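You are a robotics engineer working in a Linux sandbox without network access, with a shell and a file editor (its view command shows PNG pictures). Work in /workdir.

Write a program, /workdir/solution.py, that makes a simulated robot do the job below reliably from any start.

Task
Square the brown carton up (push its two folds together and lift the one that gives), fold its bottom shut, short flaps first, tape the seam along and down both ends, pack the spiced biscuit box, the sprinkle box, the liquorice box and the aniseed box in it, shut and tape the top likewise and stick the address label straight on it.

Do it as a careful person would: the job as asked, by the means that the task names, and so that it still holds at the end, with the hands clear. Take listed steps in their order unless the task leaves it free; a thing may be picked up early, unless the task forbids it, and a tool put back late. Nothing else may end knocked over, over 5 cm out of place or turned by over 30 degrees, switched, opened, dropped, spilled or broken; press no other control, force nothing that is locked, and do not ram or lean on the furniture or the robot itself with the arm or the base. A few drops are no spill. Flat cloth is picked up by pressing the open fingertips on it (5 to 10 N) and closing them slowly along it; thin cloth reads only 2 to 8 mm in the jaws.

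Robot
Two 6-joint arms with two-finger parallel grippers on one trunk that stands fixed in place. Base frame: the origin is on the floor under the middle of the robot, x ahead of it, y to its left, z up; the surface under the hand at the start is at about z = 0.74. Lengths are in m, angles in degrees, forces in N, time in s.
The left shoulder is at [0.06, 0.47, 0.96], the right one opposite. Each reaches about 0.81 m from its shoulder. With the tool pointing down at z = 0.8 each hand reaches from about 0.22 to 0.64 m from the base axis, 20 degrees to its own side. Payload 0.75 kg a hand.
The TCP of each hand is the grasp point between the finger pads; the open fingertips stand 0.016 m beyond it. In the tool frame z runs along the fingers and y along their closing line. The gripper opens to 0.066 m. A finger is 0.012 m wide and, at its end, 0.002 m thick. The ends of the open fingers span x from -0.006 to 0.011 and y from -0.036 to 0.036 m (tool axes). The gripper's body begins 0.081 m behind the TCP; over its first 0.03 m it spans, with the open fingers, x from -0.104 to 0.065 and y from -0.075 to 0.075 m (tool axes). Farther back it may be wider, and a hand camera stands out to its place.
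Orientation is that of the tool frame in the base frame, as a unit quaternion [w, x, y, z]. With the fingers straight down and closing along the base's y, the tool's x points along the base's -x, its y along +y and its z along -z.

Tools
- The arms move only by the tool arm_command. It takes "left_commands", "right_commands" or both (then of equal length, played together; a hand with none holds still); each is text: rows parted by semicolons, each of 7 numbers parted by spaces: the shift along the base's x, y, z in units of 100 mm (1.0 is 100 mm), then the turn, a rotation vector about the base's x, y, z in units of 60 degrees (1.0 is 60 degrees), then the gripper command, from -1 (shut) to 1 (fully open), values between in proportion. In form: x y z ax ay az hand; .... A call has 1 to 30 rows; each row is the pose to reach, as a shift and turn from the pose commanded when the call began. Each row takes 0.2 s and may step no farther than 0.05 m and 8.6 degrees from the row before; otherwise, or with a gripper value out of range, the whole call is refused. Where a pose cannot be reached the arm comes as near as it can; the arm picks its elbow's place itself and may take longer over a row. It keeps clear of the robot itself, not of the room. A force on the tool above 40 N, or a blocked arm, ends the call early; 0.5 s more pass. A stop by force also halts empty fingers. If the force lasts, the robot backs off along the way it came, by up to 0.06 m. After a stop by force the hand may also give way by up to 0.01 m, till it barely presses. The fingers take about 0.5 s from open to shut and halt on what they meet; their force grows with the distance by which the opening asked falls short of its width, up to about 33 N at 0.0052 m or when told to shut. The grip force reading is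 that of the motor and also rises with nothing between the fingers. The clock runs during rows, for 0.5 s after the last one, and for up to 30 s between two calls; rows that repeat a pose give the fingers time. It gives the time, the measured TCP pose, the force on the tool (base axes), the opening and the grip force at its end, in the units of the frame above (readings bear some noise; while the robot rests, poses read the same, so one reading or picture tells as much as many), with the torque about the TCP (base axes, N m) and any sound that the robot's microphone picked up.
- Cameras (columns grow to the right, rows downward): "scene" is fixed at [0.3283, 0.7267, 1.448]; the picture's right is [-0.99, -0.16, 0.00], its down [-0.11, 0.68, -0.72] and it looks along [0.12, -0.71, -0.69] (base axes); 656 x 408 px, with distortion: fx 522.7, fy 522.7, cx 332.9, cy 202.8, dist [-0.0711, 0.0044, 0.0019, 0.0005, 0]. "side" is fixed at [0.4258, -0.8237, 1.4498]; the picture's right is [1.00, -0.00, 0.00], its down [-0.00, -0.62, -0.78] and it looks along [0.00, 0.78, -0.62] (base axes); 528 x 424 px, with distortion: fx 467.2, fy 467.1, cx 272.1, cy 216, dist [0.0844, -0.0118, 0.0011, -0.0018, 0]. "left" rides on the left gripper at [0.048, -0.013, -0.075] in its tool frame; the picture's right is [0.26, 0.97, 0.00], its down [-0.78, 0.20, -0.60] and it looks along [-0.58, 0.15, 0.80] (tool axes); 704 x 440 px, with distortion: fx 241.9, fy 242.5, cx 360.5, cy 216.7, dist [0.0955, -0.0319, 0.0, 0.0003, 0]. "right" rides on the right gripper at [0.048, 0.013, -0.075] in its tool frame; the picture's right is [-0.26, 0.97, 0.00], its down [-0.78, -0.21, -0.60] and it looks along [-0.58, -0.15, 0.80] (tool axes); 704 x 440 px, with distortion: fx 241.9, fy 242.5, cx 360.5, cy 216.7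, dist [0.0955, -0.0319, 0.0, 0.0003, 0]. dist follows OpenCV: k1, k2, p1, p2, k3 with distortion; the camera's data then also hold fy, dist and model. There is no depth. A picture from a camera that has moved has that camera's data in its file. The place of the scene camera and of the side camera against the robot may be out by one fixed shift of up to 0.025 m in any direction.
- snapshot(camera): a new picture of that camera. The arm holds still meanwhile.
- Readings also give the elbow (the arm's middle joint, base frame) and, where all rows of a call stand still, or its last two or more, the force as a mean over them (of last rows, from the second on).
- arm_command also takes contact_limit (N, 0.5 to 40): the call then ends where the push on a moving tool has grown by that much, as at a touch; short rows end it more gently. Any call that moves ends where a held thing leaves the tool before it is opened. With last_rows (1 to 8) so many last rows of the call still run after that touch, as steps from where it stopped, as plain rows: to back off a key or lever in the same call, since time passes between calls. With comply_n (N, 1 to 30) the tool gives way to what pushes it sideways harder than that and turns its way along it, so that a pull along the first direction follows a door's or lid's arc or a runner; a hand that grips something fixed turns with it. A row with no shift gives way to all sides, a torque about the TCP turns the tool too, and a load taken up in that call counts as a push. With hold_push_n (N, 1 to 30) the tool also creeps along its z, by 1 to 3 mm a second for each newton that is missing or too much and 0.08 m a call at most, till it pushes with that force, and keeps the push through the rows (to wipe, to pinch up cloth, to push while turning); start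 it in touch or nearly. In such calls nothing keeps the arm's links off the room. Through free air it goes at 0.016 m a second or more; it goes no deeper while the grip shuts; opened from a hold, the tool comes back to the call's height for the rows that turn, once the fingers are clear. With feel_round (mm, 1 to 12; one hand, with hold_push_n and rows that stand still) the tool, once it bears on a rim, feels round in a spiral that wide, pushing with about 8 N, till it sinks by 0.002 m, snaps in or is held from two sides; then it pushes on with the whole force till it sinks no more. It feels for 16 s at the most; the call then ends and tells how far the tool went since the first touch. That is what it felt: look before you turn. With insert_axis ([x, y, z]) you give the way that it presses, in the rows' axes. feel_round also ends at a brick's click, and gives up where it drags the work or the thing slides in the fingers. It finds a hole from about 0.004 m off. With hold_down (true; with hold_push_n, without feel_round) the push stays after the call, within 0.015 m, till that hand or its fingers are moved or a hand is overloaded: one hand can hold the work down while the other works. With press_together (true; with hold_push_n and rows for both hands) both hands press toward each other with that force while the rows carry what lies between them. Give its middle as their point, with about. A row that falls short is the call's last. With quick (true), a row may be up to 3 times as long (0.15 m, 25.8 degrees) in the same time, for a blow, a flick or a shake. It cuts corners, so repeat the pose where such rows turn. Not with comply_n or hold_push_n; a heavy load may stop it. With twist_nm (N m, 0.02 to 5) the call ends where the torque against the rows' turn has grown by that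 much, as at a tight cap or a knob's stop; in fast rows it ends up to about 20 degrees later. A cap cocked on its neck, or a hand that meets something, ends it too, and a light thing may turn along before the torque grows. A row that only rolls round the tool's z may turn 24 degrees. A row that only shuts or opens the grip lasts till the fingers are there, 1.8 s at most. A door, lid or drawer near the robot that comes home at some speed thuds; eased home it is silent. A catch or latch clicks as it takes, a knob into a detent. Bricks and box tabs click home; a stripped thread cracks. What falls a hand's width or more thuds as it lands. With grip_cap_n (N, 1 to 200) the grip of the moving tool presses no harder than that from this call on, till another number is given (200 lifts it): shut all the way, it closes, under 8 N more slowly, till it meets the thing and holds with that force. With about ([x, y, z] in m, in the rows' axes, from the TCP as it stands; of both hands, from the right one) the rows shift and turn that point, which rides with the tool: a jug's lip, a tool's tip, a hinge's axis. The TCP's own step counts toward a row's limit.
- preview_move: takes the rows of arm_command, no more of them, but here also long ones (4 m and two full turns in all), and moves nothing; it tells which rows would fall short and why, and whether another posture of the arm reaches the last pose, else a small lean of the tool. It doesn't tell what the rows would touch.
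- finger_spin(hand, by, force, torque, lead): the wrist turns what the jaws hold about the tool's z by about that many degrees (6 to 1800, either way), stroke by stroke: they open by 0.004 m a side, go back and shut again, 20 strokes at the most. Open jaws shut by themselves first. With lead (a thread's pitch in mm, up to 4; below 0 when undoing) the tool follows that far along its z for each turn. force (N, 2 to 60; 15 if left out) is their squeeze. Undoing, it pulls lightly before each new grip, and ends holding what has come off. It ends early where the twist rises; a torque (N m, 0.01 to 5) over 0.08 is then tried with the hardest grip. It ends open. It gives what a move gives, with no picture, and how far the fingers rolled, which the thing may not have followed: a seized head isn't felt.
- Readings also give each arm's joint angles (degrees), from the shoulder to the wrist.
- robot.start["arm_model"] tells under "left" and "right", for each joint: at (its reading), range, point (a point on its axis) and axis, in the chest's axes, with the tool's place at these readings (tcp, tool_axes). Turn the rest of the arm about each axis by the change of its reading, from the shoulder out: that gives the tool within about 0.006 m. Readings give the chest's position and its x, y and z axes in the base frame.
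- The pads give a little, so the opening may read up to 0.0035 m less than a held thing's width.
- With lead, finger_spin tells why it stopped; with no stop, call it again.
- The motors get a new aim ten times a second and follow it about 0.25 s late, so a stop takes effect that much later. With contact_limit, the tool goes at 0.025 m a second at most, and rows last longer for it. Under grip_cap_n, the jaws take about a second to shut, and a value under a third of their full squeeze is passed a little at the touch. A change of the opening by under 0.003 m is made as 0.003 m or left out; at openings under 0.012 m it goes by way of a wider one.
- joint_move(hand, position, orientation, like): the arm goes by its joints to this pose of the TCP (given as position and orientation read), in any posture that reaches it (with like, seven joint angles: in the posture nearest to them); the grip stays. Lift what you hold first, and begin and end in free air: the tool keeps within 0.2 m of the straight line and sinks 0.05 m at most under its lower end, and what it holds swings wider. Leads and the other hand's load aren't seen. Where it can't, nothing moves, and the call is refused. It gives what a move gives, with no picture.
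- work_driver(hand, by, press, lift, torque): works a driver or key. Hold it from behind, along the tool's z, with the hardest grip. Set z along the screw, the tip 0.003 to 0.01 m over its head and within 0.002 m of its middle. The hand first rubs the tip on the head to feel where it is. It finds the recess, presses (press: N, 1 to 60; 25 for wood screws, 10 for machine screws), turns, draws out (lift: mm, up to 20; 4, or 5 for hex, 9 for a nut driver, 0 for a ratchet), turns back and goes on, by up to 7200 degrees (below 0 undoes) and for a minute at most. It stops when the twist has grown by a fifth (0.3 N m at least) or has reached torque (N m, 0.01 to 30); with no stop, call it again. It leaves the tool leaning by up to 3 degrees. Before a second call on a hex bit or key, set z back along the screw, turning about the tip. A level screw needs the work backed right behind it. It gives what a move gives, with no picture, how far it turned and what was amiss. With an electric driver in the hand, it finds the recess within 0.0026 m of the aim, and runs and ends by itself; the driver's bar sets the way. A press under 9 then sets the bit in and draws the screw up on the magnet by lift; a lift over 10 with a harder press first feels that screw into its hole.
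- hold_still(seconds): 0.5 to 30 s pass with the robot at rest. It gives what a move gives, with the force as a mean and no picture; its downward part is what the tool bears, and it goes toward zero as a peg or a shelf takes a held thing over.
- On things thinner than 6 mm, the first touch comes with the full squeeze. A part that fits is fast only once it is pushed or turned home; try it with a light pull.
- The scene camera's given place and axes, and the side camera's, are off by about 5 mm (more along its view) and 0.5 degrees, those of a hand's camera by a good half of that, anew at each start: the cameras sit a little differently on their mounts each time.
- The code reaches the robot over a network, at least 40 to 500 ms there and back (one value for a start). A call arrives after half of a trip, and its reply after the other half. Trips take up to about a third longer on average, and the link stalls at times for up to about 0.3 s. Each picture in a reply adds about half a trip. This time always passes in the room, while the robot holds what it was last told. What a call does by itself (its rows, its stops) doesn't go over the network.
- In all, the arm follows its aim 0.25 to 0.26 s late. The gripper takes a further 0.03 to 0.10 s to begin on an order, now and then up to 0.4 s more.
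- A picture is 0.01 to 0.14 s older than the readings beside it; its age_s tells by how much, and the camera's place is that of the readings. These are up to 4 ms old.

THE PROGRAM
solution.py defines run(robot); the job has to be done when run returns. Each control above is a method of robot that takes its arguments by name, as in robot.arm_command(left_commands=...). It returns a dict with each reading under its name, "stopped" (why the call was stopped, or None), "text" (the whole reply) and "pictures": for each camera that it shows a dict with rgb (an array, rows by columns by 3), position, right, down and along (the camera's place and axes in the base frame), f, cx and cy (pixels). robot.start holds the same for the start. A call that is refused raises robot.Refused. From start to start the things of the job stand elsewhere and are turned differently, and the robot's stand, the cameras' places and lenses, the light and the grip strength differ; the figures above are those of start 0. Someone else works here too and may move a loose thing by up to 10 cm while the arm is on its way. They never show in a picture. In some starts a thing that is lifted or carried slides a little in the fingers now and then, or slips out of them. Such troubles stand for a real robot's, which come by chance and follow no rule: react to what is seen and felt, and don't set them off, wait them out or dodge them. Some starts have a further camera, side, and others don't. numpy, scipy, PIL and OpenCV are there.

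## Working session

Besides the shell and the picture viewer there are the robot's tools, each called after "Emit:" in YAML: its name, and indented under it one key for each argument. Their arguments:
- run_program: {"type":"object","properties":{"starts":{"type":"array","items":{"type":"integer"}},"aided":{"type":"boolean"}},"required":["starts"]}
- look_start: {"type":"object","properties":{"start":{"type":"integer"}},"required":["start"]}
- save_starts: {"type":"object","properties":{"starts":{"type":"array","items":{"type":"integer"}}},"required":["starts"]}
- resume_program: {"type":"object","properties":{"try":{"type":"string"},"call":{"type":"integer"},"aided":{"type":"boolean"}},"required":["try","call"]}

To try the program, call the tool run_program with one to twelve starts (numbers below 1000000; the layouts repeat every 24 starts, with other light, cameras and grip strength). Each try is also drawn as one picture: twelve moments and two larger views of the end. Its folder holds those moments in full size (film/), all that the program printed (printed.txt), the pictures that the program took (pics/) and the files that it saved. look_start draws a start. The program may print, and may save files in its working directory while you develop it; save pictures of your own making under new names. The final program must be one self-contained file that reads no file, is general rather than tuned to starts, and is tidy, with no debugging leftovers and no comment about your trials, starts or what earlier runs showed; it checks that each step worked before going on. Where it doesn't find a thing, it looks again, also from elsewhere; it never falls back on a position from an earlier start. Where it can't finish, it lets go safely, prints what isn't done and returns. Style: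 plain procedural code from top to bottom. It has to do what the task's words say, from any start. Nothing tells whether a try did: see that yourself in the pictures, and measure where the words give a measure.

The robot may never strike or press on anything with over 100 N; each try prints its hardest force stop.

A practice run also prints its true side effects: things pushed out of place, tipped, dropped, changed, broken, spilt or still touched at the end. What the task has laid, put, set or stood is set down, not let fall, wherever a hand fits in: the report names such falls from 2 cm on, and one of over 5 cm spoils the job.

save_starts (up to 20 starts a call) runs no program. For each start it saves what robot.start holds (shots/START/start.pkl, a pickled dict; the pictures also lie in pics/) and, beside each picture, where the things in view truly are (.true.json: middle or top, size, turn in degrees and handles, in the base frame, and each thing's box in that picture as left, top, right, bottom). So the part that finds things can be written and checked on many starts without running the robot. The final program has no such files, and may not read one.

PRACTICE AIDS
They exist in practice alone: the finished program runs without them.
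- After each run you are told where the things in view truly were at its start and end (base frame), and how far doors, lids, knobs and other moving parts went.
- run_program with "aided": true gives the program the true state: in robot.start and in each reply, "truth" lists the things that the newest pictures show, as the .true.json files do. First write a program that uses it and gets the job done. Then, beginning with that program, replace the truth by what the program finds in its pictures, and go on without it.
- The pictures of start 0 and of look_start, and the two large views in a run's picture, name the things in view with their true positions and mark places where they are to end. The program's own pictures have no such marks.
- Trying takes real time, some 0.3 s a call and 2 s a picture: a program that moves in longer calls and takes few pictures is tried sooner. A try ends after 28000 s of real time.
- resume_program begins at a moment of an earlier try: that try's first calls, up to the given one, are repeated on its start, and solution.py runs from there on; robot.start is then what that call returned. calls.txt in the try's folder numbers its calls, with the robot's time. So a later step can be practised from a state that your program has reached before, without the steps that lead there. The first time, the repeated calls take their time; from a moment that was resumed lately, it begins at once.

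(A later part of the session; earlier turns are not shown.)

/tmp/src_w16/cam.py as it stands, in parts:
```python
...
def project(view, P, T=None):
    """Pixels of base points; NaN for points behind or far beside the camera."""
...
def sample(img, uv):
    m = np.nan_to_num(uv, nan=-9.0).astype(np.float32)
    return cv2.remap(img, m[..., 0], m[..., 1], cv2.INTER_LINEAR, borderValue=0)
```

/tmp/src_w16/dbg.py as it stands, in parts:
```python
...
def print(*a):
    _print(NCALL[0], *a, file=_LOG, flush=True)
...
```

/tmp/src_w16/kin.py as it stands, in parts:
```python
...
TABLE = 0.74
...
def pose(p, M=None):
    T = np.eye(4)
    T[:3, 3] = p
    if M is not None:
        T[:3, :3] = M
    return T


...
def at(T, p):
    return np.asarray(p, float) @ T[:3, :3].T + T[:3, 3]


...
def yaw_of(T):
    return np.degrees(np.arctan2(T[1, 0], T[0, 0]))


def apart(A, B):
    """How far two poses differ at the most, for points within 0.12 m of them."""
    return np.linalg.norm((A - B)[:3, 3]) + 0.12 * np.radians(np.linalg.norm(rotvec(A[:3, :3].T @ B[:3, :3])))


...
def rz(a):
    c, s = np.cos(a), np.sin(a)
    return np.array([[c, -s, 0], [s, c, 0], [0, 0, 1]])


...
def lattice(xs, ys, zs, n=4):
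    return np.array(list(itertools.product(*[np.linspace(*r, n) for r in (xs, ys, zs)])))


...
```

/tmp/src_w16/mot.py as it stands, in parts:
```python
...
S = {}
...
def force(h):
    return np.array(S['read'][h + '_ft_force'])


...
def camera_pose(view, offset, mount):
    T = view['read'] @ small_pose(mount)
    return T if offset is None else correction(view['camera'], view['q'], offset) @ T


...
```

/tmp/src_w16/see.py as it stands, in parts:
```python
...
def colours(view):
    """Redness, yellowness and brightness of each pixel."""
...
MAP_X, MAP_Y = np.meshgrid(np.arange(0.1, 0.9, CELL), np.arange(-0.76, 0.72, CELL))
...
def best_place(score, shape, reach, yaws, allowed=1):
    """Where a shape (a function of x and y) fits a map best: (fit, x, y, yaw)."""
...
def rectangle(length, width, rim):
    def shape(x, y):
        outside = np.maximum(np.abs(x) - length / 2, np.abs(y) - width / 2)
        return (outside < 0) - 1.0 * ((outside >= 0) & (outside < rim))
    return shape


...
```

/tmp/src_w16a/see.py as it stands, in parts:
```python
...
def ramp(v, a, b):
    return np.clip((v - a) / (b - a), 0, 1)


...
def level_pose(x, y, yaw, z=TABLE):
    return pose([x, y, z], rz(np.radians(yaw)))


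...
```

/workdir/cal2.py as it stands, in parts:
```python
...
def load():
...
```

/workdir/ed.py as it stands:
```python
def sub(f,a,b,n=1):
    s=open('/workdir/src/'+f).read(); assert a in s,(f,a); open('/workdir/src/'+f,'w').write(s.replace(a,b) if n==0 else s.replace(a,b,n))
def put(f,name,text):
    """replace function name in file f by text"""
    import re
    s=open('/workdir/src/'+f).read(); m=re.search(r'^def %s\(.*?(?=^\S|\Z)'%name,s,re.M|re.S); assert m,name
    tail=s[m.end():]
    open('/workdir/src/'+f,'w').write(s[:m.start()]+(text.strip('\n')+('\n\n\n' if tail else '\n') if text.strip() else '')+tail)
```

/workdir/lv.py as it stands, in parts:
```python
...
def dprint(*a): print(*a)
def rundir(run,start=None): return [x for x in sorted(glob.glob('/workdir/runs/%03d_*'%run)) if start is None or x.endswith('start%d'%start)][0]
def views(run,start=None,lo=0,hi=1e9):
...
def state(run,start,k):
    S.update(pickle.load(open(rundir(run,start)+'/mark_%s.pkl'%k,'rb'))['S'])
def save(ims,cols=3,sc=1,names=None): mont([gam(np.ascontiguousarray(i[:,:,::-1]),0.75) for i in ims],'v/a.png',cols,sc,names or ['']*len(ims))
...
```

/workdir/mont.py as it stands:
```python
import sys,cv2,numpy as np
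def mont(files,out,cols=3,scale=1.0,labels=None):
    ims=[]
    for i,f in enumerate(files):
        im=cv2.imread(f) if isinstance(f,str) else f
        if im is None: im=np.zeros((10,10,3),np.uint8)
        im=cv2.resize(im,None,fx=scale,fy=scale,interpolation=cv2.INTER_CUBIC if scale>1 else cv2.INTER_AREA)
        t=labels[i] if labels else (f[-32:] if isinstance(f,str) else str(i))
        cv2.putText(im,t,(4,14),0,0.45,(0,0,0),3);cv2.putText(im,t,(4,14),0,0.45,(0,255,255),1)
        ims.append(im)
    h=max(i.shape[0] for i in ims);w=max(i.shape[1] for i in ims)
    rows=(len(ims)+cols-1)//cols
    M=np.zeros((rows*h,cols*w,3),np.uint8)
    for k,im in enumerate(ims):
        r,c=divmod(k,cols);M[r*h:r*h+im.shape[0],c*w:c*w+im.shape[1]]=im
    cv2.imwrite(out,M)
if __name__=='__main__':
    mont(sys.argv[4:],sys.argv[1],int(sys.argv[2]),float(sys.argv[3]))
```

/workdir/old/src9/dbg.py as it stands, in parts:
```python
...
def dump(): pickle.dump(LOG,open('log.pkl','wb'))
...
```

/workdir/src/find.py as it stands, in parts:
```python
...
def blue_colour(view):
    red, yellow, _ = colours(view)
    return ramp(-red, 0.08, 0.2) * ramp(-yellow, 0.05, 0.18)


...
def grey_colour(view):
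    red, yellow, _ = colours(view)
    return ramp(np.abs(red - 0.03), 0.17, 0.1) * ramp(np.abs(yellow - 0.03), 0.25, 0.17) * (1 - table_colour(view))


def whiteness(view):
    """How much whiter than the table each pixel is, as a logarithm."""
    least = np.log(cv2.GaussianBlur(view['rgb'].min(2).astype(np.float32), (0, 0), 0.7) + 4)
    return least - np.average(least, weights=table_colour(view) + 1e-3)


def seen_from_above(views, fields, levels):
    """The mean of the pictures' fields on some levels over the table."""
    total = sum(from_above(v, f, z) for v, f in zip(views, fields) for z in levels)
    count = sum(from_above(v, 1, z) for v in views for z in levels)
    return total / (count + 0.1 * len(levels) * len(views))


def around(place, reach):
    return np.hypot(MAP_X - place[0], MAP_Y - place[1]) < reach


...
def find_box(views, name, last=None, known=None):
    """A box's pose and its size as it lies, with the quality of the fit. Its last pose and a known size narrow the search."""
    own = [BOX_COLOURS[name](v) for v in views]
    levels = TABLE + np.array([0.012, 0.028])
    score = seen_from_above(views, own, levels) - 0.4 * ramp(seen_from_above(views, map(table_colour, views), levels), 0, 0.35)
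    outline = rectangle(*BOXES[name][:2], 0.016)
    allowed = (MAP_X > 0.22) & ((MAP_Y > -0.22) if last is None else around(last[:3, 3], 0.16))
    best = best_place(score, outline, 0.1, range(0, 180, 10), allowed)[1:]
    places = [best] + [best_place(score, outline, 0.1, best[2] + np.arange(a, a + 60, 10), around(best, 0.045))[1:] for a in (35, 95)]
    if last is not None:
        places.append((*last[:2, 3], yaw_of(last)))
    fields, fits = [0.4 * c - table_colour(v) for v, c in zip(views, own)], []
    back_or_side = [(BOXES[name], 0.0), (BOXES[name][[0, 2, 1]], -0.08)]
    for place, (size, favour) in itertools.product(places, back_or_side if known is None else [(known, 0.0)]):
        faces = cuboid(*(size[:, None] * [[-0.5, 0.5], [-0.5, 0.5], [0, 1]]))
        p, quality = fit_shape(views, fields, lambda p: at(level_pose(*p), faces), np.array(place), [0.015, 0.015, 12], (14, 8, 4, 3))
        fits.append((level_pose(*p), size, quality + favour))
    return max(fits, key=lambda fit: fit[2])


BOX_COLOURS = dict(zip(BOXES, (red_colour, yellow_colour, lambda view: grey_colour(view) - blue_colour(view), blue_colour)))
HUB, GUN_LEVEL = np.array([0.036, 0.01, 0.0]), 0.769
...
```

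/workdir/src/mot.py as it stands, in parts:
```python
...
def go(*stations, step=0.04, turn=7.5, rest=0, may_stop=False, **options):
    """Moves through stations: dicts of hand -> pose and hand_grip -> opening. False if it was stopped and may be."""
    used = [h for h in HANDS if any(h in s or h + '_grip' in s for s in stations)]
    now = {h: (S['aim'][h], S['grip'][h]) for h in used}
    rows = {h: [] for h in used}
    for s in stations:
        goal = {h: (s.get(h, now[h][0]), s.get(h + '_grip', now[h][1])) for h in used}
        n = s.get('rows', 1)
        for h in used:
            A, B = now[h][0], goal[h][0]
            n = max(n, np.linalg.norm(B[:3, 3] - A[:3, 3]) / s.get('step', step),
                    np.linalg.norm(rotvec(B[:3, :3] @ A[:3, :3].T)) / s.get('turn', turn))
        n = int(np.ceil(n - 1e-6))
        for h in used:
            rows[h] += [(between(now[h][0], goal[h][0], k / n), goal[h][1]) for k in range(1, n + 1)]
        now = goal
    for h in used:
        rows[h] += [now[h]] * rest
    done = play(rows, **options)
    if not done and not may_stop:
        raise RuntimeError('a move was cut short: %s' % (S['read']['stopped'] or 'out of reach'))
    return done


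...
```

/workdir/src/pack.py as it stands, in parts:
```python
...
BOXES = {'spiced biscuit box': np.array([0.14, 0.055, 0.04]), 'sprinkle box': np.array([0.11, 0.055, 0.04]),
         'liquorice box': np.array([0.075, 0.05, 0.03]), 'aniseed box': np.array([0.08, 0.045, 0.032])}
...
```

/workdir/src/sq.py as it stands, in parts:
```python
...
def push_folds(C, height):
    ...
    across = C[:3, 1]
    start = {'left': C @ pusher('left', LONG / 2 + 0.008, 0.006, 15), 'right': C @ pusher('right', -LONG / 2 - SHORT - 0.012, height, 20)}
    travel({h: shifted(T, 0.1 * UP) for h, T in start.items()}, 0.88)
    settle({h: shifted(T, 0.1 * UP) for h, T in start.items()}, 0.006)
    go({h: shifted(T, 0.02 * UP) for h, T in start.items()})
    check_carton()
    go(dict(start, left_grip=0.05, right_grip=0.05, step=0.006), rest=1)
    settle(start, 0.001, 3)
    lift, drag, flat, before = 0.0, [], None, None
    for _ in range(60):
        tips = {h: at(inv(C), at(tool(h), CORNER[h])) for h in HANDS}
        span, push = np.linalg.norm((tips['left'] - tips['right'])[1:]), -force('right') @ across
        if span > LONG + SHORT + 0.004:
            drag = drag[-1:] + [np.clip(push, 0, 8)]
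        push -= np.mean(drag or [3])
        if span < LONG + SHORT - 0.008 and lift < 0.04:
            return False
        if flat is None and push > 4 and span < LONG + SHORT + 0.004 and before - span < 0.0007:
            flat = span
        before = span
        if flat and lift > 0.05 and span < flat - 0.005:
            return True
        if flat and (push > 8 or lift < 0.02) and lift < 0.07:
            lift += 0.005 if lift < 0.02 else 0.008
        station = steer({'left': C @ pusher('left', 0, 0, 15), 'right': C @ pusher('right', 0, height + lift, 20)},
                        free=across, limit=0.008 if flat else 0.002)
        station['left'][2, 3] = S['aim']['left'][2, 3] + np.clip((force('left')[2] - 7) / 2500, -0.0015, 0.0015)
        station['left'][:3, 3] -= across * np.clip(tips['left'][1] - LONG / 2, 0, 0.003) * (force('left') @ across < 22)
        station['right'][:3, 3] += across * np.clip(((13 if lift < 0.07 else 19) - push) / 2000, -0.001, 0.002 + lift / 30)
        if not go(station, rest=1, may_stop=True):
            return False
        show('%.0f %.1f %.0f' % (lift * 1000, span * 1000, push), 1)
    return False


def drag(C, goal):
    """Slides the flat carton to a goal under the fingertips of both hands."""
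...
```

```bash
cd /workdir && cat > /tmp/e.py <<'E'
import sys; sys.path.insert(0,'/workdir')
from ed import *
sub('sq.py','''    lift, drag, flat, before = 0.0, [], None, None
''','''    lift, wanted, friction, flat, before = 0.0, 13, [], None, None
''')
sub('sq.py','''            drag = drag[-1:] + [np.clip(push, 0, 8)]
        push -= np.mean(drag or [3])
''','''            friction = friction[-1:] + [np.clip(push, 0, 8)]
        push -= np.mean(friction or [3])
''')
sub('sq.py','''            lift += 0.005 if lift < 0.02 else 0.008
''','''            lift += 0.005 if lift < 0.02 else 0.008
        if lift > 0.07:
            wanted = np.clip(wanted + 0.3, 17, 26)
''')
sub('sq.py','''(force('left') @ across < 22)''','''(force('left') @ across < max(wanted + 3, 22))''')
sub('sq.py','''((13 if lift < 0.07 else 19) - push)''','''(wanted - push)''')
E
python3 /tmp/e.py; for s in 73 75 89; do echo "== $s"; awk '/== 5 /{f=1} /== 6 /{f=0} f && !/^[0-9]+ +\. /' runs/140_start$s/log.txt | sed 's/(the readings.*//; s/the commanded.*//; s/a move was cut short: //' | cut -c1-150; done
```

```text
== 73
66 == 5 square the carton up t=120
71   watch q0.86 lying [439 -25] y0 a5 [ 2  2 -2  2] ERR 1 1 y-0.1 | C[443 -25 742] y-90 t0 w2 L0 R-0~ F0~ B0~ F[-7  4 -2][-6  1 -1]
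76   bare [0. 0. 0. 0.] | C[443 -25 742] y-90 t0 w2 L0 R-0~ F0 B0 F[ 1 -1  2][0 0 2]
82   dragged -6 1 | C[393 39 742] y-88 t0 w2 L0 R-0~ F0 B0 F[ 6 -5  8][ 5 -4 10]
88   watch q0.98 lying [389 39] y2 a4 [ 2  1 -2  4] ERR 2 1 y-0.5 | C[393 39 742] y-88 t0 w2 L0~ R-0 F0~ B0~ F[ 0  0 -2][ 1  1 -2]
95   bare [0. 0. 0. 0.] | C[393 39 742] y-88 t0 w2 L0 R-0 F0 B0~ F[ 1 -1  2][1 0 3]
121   half | C[395 41 743] y-88 t1 w50 L0 R-0 F0~ B0~ F[ 2  2 -3][-4 -8  2]
124   103 | C[363 -89 747] y-88 t3 w102 L0 R-0 F0~ B0 F[1 0 0][-2 -4 18]
126   142 | C[369 -101 742] y-89 t0 w135 L0~ R-0 F0 B0 F[ 0  0 -2][-1 -6 31]
134   watch q0.92 lying [356 -150] y1 a83 [-3  0 -2  3] ERR -2 -4 y-0.1 | C[362 -145 742] y-89 t0 w82 L0 R-0 F0~ B0 F[-3  2 -2][-5  0 -1]
== 75
207 == 5 square the carton up t=254
213   watch q0.91 lying [403 -61] y2 a4 [ 2  0 -2  7] ERR -0 2 y0.1 | C[400 -60 742] y-88 t0 w2 L0~ R-0~ F0~ B0~ F[-6  2 -2][-5  0 -1]
218   bare [0. 0. 0. 0.] | C[400 -60 742] y-88 t0 w2 L0 R-0 F0 B0 F[1 0 2][1 0 2]
225   MOVED since 224 aniseed box [0.418, 0.187, 0.756] [0.42, 0.201, 0.756] 37.0 28.0
225   dragged -8 7 | C[375 42 742] y-88 t0 w2 L0 R-0 F0 B0 F[ 5 -3 12][ -3 -11  14]
231   watch q0.96 lying [381 41] y2 a2 [ 3 -5 -4 10] ERR 2 2 y-0.1 | C[375 42 742] y-88 t0 w2 L0~ R-0 F0~ B0~ F[ 0 -1 -3][ 0  1 -2]
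238   bare [0. 0. 0. 0.] | C[377 40 742] y-89 t0 w2 L0 R-0 F0~ B0 F[-4  5 17][1 1 2]
239   STOP stopped in row 5 (left hand): the force on the tool passed its limit at 40 N 
239 Trouble: stopped in row 5 (left hand): the force on the tool passed its limit at 40 N 
250   watch q0.89 lying [384 25] y-0 a2 [-24  -5  -6  10] ERR 2 -6 y0.2 | C[378 35 742] y-90 t0 w2 L0~ R-0 F0~ B0~ F[-5  1 -1][-5  0 -1]
258   bare [0. 0. 0. 0.] | C[379 34 742] y-90 t0 w2 L0 R-0 F0 B0~ F[-4  2 16][-1  0  2]
260   MOVED since 259 aniseed box [0.434, 0.185, 0.764] [0.431, 0.246, 0.762] 29.0 -33.0
282   STOP stopped in row 10 (left hand): the force on the tool passed its limit at 47 N 
282 Trouble: stopped in row 10 (left hand): the force on the tool passed its limit at 47 N 
293   watch q0.90 lying [388 25] y1 a3 [-21  -5  -6  13] ERR 1 -8 y0.0 | C[383 36 742] y-89 t0 w3 L0 R0~ F0 B0~ F[-5  3 -2][-4 -1 -1]
298   bare [0. 0. 0. 0.] | C[383 36 742] y-89 t0 w3 L0 R0 F0~ B0 F[ 0 -1  2][0 0 1]
302   dragged -4 4 | C[373 56 742] y-89 t0 w2 L0 R0 F0~ B0 F[ 4 -4  4][-2 -7  9]
308   watch q0.96 lying [378 47] y0 a2 [-24  -3  -5   7] ERR 1 -6 y-0.5 | C[373 56 742] y-89 t0 w2 L0~ R0 F0~ B0~ F[ 0 -1 -3][ 0  1 -2]
316   bare [0. 0. 0. 0.] | C[373 56 742] y-89 t0 w2 L0 R0 F0 B0~ F[1 0 2][2 0 2]
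340   half | C[372 52 744] y-90 t1 w52 L0 R0 F0~ B0~ F[ 1  4 -1][-4 -8  4]
343   103 | C[354 -87 748] y-89 t3 w104 L0 R0 F0~ B0 F[2 4 0][-5 -7 14]
345   142 | C[358 -90 742] y-89 t0 w135 L0~ R0 F0 B0 F[ 0  0 -2][-3 -9 26]
353   watch q0.78 lying [354 -120] y1 a82 [-3 -2 -2  4] ERR -2 -4 y-0.3 | C[352 -113 742] y-88 t0 w81 L0 R0 F0~ B0 F[-5  3 -2][-5  0 -1]
== 89
108 == 5 square the carton up t=179
113   watch q0.92 lying [465 -78] y1 a4 [-2  1  4 -1] ERR -2 -2 y-0.1 | C[462 -77 742] y-89 t0 w2 L0~ R-0~ F0~ B0~ F[-8  4 -2][-7  1 -1]
118   bare [0. 0. 0. 0.] | C[462 -77 742] y-89 t0 w2 L0 R-0 F0 B0 F[-1  1  2][1 1 1]
126   dragged -5 4 | C[397 39 742] y-88 t0 w2 L0 R-0 F0 B0 F[ 6 -4 13][  0 -11  15]
132   watch q0.83 lying [398 44] y2 a3 [ 1 -1 -1  2] ERR -3 1 y0.4 | C[395 42 742] y-88 t0 w2 L0~ R-0 F0~ B0~ F[ 0  0 -2][ 0  0 -2]
140   bare [0. 0. 0. 0.] | C[395 42 742] y-88 t0 w2 L0 R-0 F0 B0 F[0 0 2][1 1 1]
165   half | C[395 45 743] y-88 t1 w49 L0 R-0 F0 B0~ F[0 6 6][ -5 -11   5]
166   STOP stopped in row 5 (left hand): the force on the tool passed its limit at 48 N 
166 Trouble: stopped in row 5 (left hand): the force on the tool passed its limit at 48 N 
177   watch q0.80 lying [390 53] y1 a7 [-27  -1  -1   1] ERR -3 -3 y0.1 | C[387 55 742] y-89 t0 w6 L-0 R0~ F0 B0~ F[-6  2 -2][-2  1  0]
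185   bare [0. 0. 0. 0.] | C[387 55 742] y-89 t0 w6 L-0 R0 F0 B0~ F[0 0 1][1 1 1]
211   half | C[391 50 743] y-89 t1 w54 L-0 R0 F0 B0 F[ 3  0 -2][-3 -7  0]
214   103 | C[370 -97 742] y-91 t0 w102 L-0 R0 F0~ B0 F[-1  7  1][ -5 -10   8]
216   142 | C[368 -62 742] y-90 t0 w135 L-0~ R0 F0 B0 F[ 0  0 -2][1 0 1]
224   watch q0.83 lying [371 -60] y0 a79 [-1  1  1  1] ERR -3 1 y0.3 | C[368 -62 742] y-90 t0 w78 L-0 R0 F0~ B0 F[-5  2 -2][-4  1 -2]
```

```bash
cd /workdir && cat > /tmp/t5.py <<'E'
import sys,time; sys.path.insert(0,'/workdir')
from lv import *
run,s=140,75
state(run,s,1)
for n,(B,sz) in S['boxes'].items(): print(n,B[:2,3],yaw_of(B),sz)
n=[int(l.split()[0]) for l in open(rundir(run,s)+'/log.txt') if '== 1 ' in l][0]
V=views(run,s,0,n)
for v in V: v['T'] = camera_pose(v, S['offset'].get(v['camera']), S['mount'][v['camera']])
name='aniseed box'
own=[BOX_COLOURS[name](v) for v in V]
levels = TABLE + np.array([0.012, 0.028])
a=seen_from_above(V, own, levels); b=ramp(seen_from_above(V, map(table_colour, V), levels), 0, 0.35)
score=a-0.4*b
outline = rectangle(*BOXES[name][:2], 0.016)
for p in ((0.418,0.187),(0.504,0.333)): print(best_place(score, outline, 0.1, range(0, 180, 10), around(p,0.04)), a[around(p,0.02)].mean())
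pick=[v for v in V if v['camera']=='left'][-3:]+[v for v in V if v['camera']=='scene'][-1:]
ims=[v['rgb'] for v in pick]+[np.repeat((blue_colour(v)*255).astype(np.uint8)[...,None],3,2) for v in pick]
save(ims,4,0.5)
for v in pick:
    uv=project(v,at(level_pose(0.418,0.187,37),lattice((-0.035,0.035),(-0.018,0.018),(0.032,0.032),8)))[None]
    print(v['camera'],[np.percentile(sample(c,uv),[10,50,90]) for c in colours(v)])
E
python3 /tmp/t5.py; sed -n '/^def colours/,/^def across_edges/p' src/see.py | head -70
```

```text
spiced biscuit box [0.329 0.328] 137.54621081938453 [0.14  0.055 0.04 ]
sprinkle box [0.594 0.23 ] 3.507992691319192 [0.11  0.055 0.04 ]
liquorice box [0.512 0.328] 77.53224808567961 [0.075 0.05  0.03 ]
aniseed box [0.513 0.329] 77.68136074166455 [0.08  0.045 0.032]
(np.float32(0.19336118), np.float64(0.42400000000000027), np.float64(0.18000000000000083), 40) 0.14121279
(np.float32(0.20509392), np.float64(0.5120000000000003), np.float64(0.32800000000000096), 80) 0.0
left [array([-0.328, -0.188, -0.012]), array([-0.235, -0.09 ,  0.037]), array([170.353, 256.203, 258.908])]
left [array([-0.113,  0.055,  0.076]), array([-0.099,  0.055,  0.064]), array([ 58.466, 101.945, 256.343])]
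left [array([-0.111,  0.054,  0.078]), array([-0.085,  0.055,  0.063]), array([ 57.565, 105.636, 257.965])]
scene [array([-0.197, -0.14 , -0.031]), array([-0.082, -0.025,  0.078]), array([210.463, 249.085, 257.335])]
def colours(view):
    """Redness, yellowness and brightness of each pixel."""
    if 'colours' not in view:
        f = cv2.GaussianBlur(view['rgb'].astype(np.float32), (0, 0), 0.8) + 4
        view['colours'] = np.log(f[..., 0] / f[..., 1]), np.log(f[..., 1] / f[..., 2]), f.max(2)
        view['clear'] = clear_of_fingers(view).astype(np.float32)
    return view['colours']


def card_colour(view):
    red, yellow, bright = colours(view)
    return (ramp(red, 0.0, 0.1) * ramp(red, 0.55, 0.45) * ramp(yellow, 0.1, 0.18) * ramp(yellow, 0.68, 0.55)
            * ramp(bright, 30, 50))


def glare(view):
    """Where a picture is overexposed, so that its colours tell nothing."""
    return ramp(cv2.GaussianBlur(view['rgb'][..., 0].astype(np.float32), (0, 0), 0.8), 235, 250)


def table_colour(view):
    red, yellow, bright = colours(view)
    return ramp(yellow / 2 - red, 0.05, 0.12) * ramp(red, 0.05, 0) * ramp(yellow, -0.1, -0.03) * ramp(bright, 18, 30) * (1 - glare(view))


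def warmth(view):
    f = view['rgb'].astype(np.float32)
    return cv2.GaussianBlur(2 * f[..., 0] - f[..., 1] - f[..., 2], (0, 0), 0.6) / 100


def edge_samples(a, b, inward, spacing=0.006):
    """Points along an edge, each with a second point along it and a third inside its face."""
    a, b = np.array(a, float), np.array(b, float)
    P = a + (b - a) * np.linspace(0.07, 0.93, max(3, int(np.linalg.norm(b - a) / spacing)))[:, None]
    return np.stack([P, P + 0.002 * unit(b - a), P + 0.002 * unit(inward)], 1)


def across_edges(view, samples):
```

View /workdir/v/a.png

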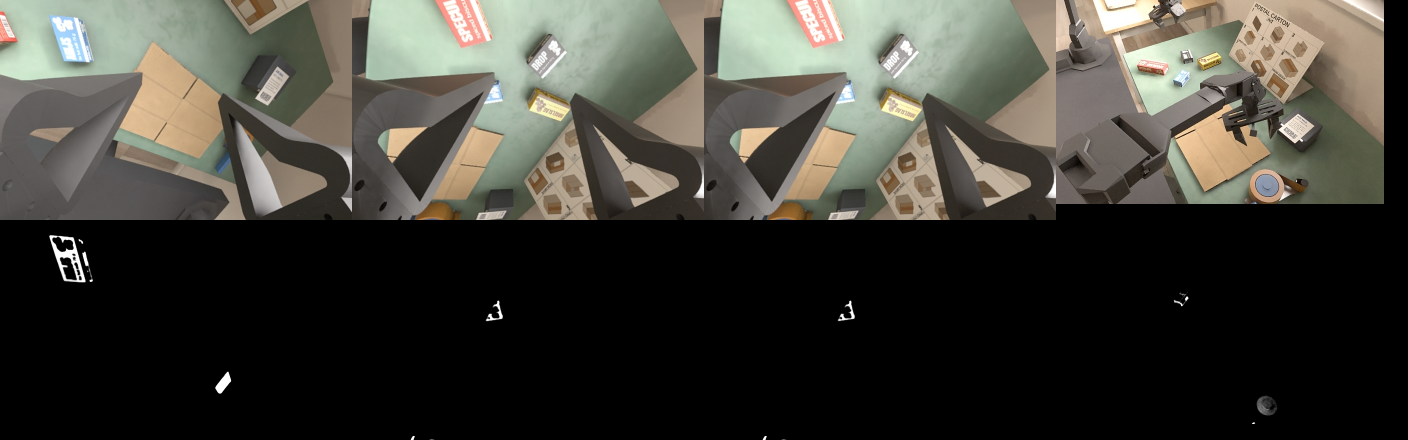

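```bash
cd /workdir && cat > /tmp/t6.py <<'E'
import sys,time; sys.path.insert(0,'/workdir')
from lv import *
out={}
levels = TABLE + np.array([0.012, 0.028])
def blue2(view):
    red, yellow, bright = colours(view)
    pale = 1 + 1.5 * ramp(bright, 225, 255)
    return ramp(-red * pale, 0.08, 0.2) * ramp(-yellow * pale, 0.05, 0.18)
def dark(view):
    return grey_colour(view)*ramp(colours(view)[2],235,190)
F={'red':red_colour,'yellow':yellow_colour,'grey':grey_colour,'blue':blue_colour,'blue2':blue2,'dark':dark,'table':table_colour}
for run,starts in ((140,[73,75,77,79,83,85,86,87,88,89,94,95]),(134,[36,43,45,48,50,52,54,56,57,58,66,68])):
  for s in starts:
    state(run,s,1)
    n=[int(l.split()[0]) for l in open(rundir(run,s)+'/log.txt') if '== 1 ' in l][0]
    V=views(run,s,0,n)
    for v in V: v['T'] = camera_pose(v, S['offset'].get(v['camera']), S['mount'][v['camera']])
    T={k:b[0][:2,3] for k,b in S['boxes'].items()}
    if s==75: T['aniseed box']=np.array([0.424,0.18])
    out[s]=(T,{k:seen_from_above(V,[f(v) for v in V],levels) for k,f in F.items()})
pickle.dump(out,open('/tmp/maps.pkl','wb'))
E
cat > /tmp/t7.py <<'E'
import sys,time; sys.path.insert(0,'/workdir')
from lv import *
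out=pickle.load(open('/tmp/maps.pkl','rb'))
variants={
 'now':lambda M:(M['red'],M['yellow'],M['grey']-M['blue'],M['blue']),
 'b2':lambda M:(M['red'],M['yellow'],M['grey']-M['blue2'],M['blue2']),
 'b2x':lambda M:(1.5*M['red'],1.5*M['yellow'],M['dark']-M['blue2'],2*M['blue2']),
}
for vn,f in variants.items():
    R=[]
    for s,(T,M) in out.items():
        r=[]
        for name,own in zip(BOXES,f(M)):
            score=(own-0.4*ramp(M['table'],0,0.35)).astype(np.float32)
            o=rectangle(*BOXES[name][:2],0.016);al=(MAP_X>0.22)&(MAP_Y>-0.22)
            a=best_place(score,o,0.1,range(0,180,20),around(T[name],0.03))[0]
            b=best_place(score,o,0.1,range(0,180,20),al&~around(T[name],0.06))[0]
            r.append(b/a)
        R.append(r)
    R=np.array(R);print(vn,'worst ratio other/own',np.sort(R,0)[-3:].T.round(2).tolist(),[list(out)[k] for k in R.argmax(0)],flush=True)
E
timeout 400 python3 /tmp/t6.py && timeout 170 python3 /tmp/t7.py
```

```text
now worst ratio other/own [[0.6299999952316284, 0.6399999856948853, 0.6600000262260437], [0.6100000143051147, 0.6100000143051147, 0.6299999952316284], [0.6299999952316284, 0.6299999952316284, 0.6899999976158142], [0.7799999713897705, 0.800000011920929, 1.059999942779541]] [56, 68, 79, 75]
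b2 worst ratio other/own [[0.6299999952316284, 0.6399999856948853, 0.6600000262260437], [0.6100000143051147, 0.6100000143051147, 0.6299999952316284], [0.6299999952316284, 0.6299999952316284, 0.6899999976158142], [0.7799999713897705, 0.800000011920929, 0.8399999737739563]] [56, 68, 79, 75]
b2x worst ratio other/own [[0.6299999952316284, 0.6499999761581421, 0.6499999761581421], [0.550000011920929, 0.6200000047683716, 0.6399999856948853], [0.5799999833106995, 0.6100000143051147, 0.6299999952316284], [0.6000000238418579, 0.6299999952316284, 0.6499999761581421]] [85, 75, 79, 68]
```

```bash
cd /workdir && cat > /tmp/e.py <<'E'
import sys; sys.path.insert(0,'/workdir')
from ed import *
put('find.py','blue_colour','''def blue_colour(view, pale=0.0):
    """How blue each pixel is; pale makes up for the colour that overexposure takes away."""
    red, yellow, bright = colours(view)
    gain = 1 + pale * ramp(bright, 225, 255)
    return ramp(-red * gain, 0.08, 0.2) * ramp(-yellow * gain, 0.05, 0.18)
''')
sub('find.py','''def whiteness(view):''','''def black_colour(view):
    return grey_colour(view) * ramp(colours(view)[2], 235, 190) - blue_colour(view, 1.5)


def whiteness(view):''')
sub('find.py','''lambda view: grey_colour(view) - blue_colour(view), blue_colour)))''','''black_colour, lambda view: blue_colour(view, 1.5))))''')
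sub('find.py','''    score = seen_from_above(views, own, levels) - 0.4 * ramp(seen_from_above(views, map(table_colour, views), levels), 0, 0.35)
''','''    tint = seen_from_above(views, own, levels)
    score = 1.8 * tint - 0.4 * ramp(seen_from_above(views, map(table_colour, views), levels), 0, 0.35)
''')
sub('find.py','''        fits.append((level_pose(*p), size, quality + favour))''','''        fits.append((level_pose(*p), size, quality + favour - 0.3 * (tint[around(p, 0.03)].mean() < 0.03)))
        dprint('tint %.2f' % tint[around(p, 0.03)].mean()) if S.get('tints') else 0''')
E
python3 /tmp/e.py; cat > /tmp/t8.py <<'E'
import sys,time,re; sys.path.insert(0,'/workdir')
from lv import *
levels = TABLE + np.array([0.012, 0.028])
run=int(sys.argv[1])
for s in map(int,sys.argv[2:]):
    out=[]
    step=0
    for l in open(rundir(run,s)+'/log.txt'):
        m=re.match(r'(\d+) == (\d+) ',l)
        if m: step=int(m[2]);first=True
        m=re.match(r'(\d+) +box (.* box) (\w+) ([\d.]+) (\d+)',l)
        if m and first:
            first=False
            state(run,s,step);n=int(m[1]);name=m[2]
            V=views(run,s,n-len(S['mount'])+1,n);B,sz=S['boxes'][name]
            F,size,q=find_box(V,name,B)
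            tint=seen_from_above(V,[BOX_COLOURS[name](v) for v in V],levels)[around(F[:3,3],0.03)].mean()
            F=min(F,F@pose([0,0,0],rz(np.pi)),key=lambda A:apart(A,B))
            out.append('%s %.2f/%s %.0f/%s t%.2f%s'%(name[:3],q,m[4],apart(F,B)*1000,m[5],tint,'' if size[1]==sz[1] else ' LYING'))
    print(s,' | '.join(out),flush=True)
E
(timeout 560 python3 /tmp/t8.py 140 73 75 77 79 83 85 86 87 88 89 94 95 > /tmp/o1.txt 2>&1 &) ; timeout 560 python3 /tmp/t8.py 134 36 43 45 48 50 52 54 56 57 58 66 68 > /tmp/o2.txt 2>&1; sleep 20; cat /tmp/o1.txt /tmp/o2.txt
```

```text
73 liq 0.96/0.96 2/2 t0.71 | ani 0.95/0.95 3/3 t0.55 | spi 0.96/0.96 2/2 t0.43 | spr 0.96/0.96 1/1 t0.67 | liq 0.90/0.90 3/3 t0.49 | ani 0.94/0.94 5/5 t0.50
75 spr 0.97/0.97 1/1 t0.75 | spi 0.94/0.94 3/3 t0.12 | spr 0.91/0.91 4/4 t0.09 | liq 0.94/0.94 5/6 t0.46 | ani 0.89/0.56 189/135 t0.15
77 spi 0.94/0.94 3/3 t0.53 | spr 0.95/0.95 2/2 t0.77 | ani 0.92/0.92 4/4 t0.52 | spi 0.93/0.93 5/5 t0.34 | spr 0.92/0.92 3/3 t0.36 | liq 0.90/0.90 7/7 t0.40 | ani 0.84/0.84 4/4 t0.26
79 spr 0.96/0.96 2/2 t0.68 | liq 0.85/0.86 86/2 t0.80 | ani 0.93/0.93 3/3 t0.47
83 liq 0.93/0.94 88/4 t0.72 | ani 0.92/0.92 3/3 t0.45 | spi 0.96/0.96 2/2 t0.43 | spr 0.93/0.93 1/1 t0.66 | liq 0.86/0.86 5/5 t0.48 | ani 0.88/0.88 3/3 t0.40
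85 spi 0.96/0.96 3/3 t0.38 | spr 0.94/0.94 2/2 t0.49 | ani 0.94/0.94 2/2 t0.53 | spi 0.93/0.93 5/5 t0.32 | spr 0.91/0.91 4/4 t0.50 | liq 0.91/0.91 4/4 t0.32 | ani 0.85/0.85 6/6 t0.41
86 spi 0.96/0.96 7/7 t0.48 | ani 0.92/0.92 86/5 t0.40 | spi 0.94/0.94 2/2 t0.44 | spr 0.93/0.93 7/7 t0.57 | liq 0.92/0.92 3/3 t0.68 | ani 0.85/0.85 2/2 t0.35
87 spi 0.96/0.96 1/1 t0.37 | spr 0.95/0.95 2/2 t0.54 | liq 0.83/0.84 169/3 t0.84 | ani 0.90/0.90 2/2 t0.45
88 spi 0.93/0.93 2/2 t0.36 | spi 0.93/0.93 2/2 t0.29 | spr 0.85/0.85 2/2 t0.49 | liq 0.80/0.80 7/7 t0.87 | ani 0.89/0.89 1/1 t0.49
89 spi 0.96/0.96 3/3 t0.31 | ani 0.86/0.87 84/4 t0.52 | spi 0.93/0.93 2/2 t0.34 | spr 0.91/0.91 3/3 t0.32 | liq 0.93/0.93 2/2 t0.57 | ani 0.93/0.93 1/1 t0.29
94 spr 0.95/0.95 14/8 t0.64 | spi 0.97/0.97 1/1 t0.46 | spr 0.95/0.95 3/3 t0.52 | liq 0.91/0.91 1/1 t0.79 | ani 0.95/0.95 3/3 t0.39
95 spi 0.94/0.94 3/3 t0.31 | spr 0.93/0.93 5/5 t0.34 | liq 0.81/0.81 82/8 t0.76 | ani 0.94/0.94 4/4 t0.36 | spi 0.85/0.85 10/10 t0.39 LYING | spr 0.91/0.91 3/3 t0.51 | liq 0.84/0.85 4/4 t0.46 | ani 0.93/0.93 4/4 t0.33
36 spr 0.97/0.97 2/2 t0.71 | liq 0.95/0.95 4/4 t0.85 | ani 0.96/0.96 3/3 t0.53
43 spi 0.94/0.94 1/1 t0.45 | liq 0.90/0.90 2/2 t0.68 | spi 0.92/0.92 2/3 t0.24 | spr 0.84/0.84 2/2 t0.48 | liq 0.80/0.80 1/2 t0.53 | ani 0.89/0.89 1/1 t0.46
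45 spr 0.97/0.97 3/3 t0.68 | ani 0.95/0.95 0/0 t0.36 | spi 0.96/0.96 19/19 t0.43 | spr 0.96/0.96 6/6 t0.54 | liq 0.97/0.97 1/1 t0.58 | ani 0.96/0.96 3/3 t0.30
48 spi 0.96/0.96 2/2 t0.53 | ani 0.93/0.93 3/3 t0.37 | spi 0.94/0.94 2/2 t0.38 | spr 0.93/0.93 4/4 t0.27 | liq 0.95/0.95 6/6 t0.61 | ani 0.87/0.87 5/5 t0.29
50 spi 0.96/0.96 6/4 t0.51 | spi 0.94/0.94 1/1 t0.44 | spr 0.95/0.95 1/1 t0.38 | liq 0.91/0.91 3/3 t0.75 | ani 0.82/0.82 1/1 t0.45
52 spr 0.95/0.95 2/2 t0.58 | liq 0.95/0.95 2/2 t0.80 | spi 0.96/0.96 6/6 t0.38 | spr 0.95/0.95 1/1 t0.42 | liq 0.91/0.91 3/3 t0.66 | ani 0.94/0.94 2/2 t0.39
54 spi 0.97/0.97 6/6 t0.55 | spr 0.96/0.96 2/2 t0.65 | liq 0.89/0.90 2/2 t0.78 | spi 0.94/0.94 2/2 t0.39 | spr 0.95/0.95 2/2 t0.56 | liq 0.84/0.84 5/5 t0.57 | ani 0.84/0.84 3/3 t0.35
56 spr 0.96/0.96 2/2 t0.69 | liq 0.93/0.93 1/1 t0.82 | spi 0.94/0.94 5/5 t0.33 | spr 0.94/0.94 3/3 t0.29 | liq 0.95/0.95 5/5 t0.60 | ani 0.91/0.91 2/2 t0.28
57 spi 0.96/0.96 4/4 t0.40 | spr 0.95/0.95 3/3 t0.33 | liq 0.96/0.96 1/1 t0.68 | ani 0.96/0.96 2/2 t0.32
58 spi 0.96/0.96 1/1 t0.37 | spr 0.93/0.93 2/2 t0.46 | liq 0.83/0.83 6/6 t0.79 | ani 0.90/0.90 1/1 t0.48
66 spi 0.97/0.97 6/6 t0.55 | ani 0.98/0.98 1/1 t0.28 | spi 0.95/0.95 3/3 t0.28 | spr 0.95/0.95 3/3 t0.53 | liq 0.96/0.97 6/6 t0.75 | ani 0.95/0.95 4/4 t0.34
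68 spi 0.97/0.97 2/2 t0.51 | spr 0.96/0.96 2/2 t0.52 | liq 0.98/0.98 2/2 t0.82 | spi 0.91/0.90 6/6 t0.25 | spr 0.95/0.95 4/4 t0.51 | liq 0.92/0.92 4/4 t0.52 | ani 0.93/0.93 1/1 t0.34
```

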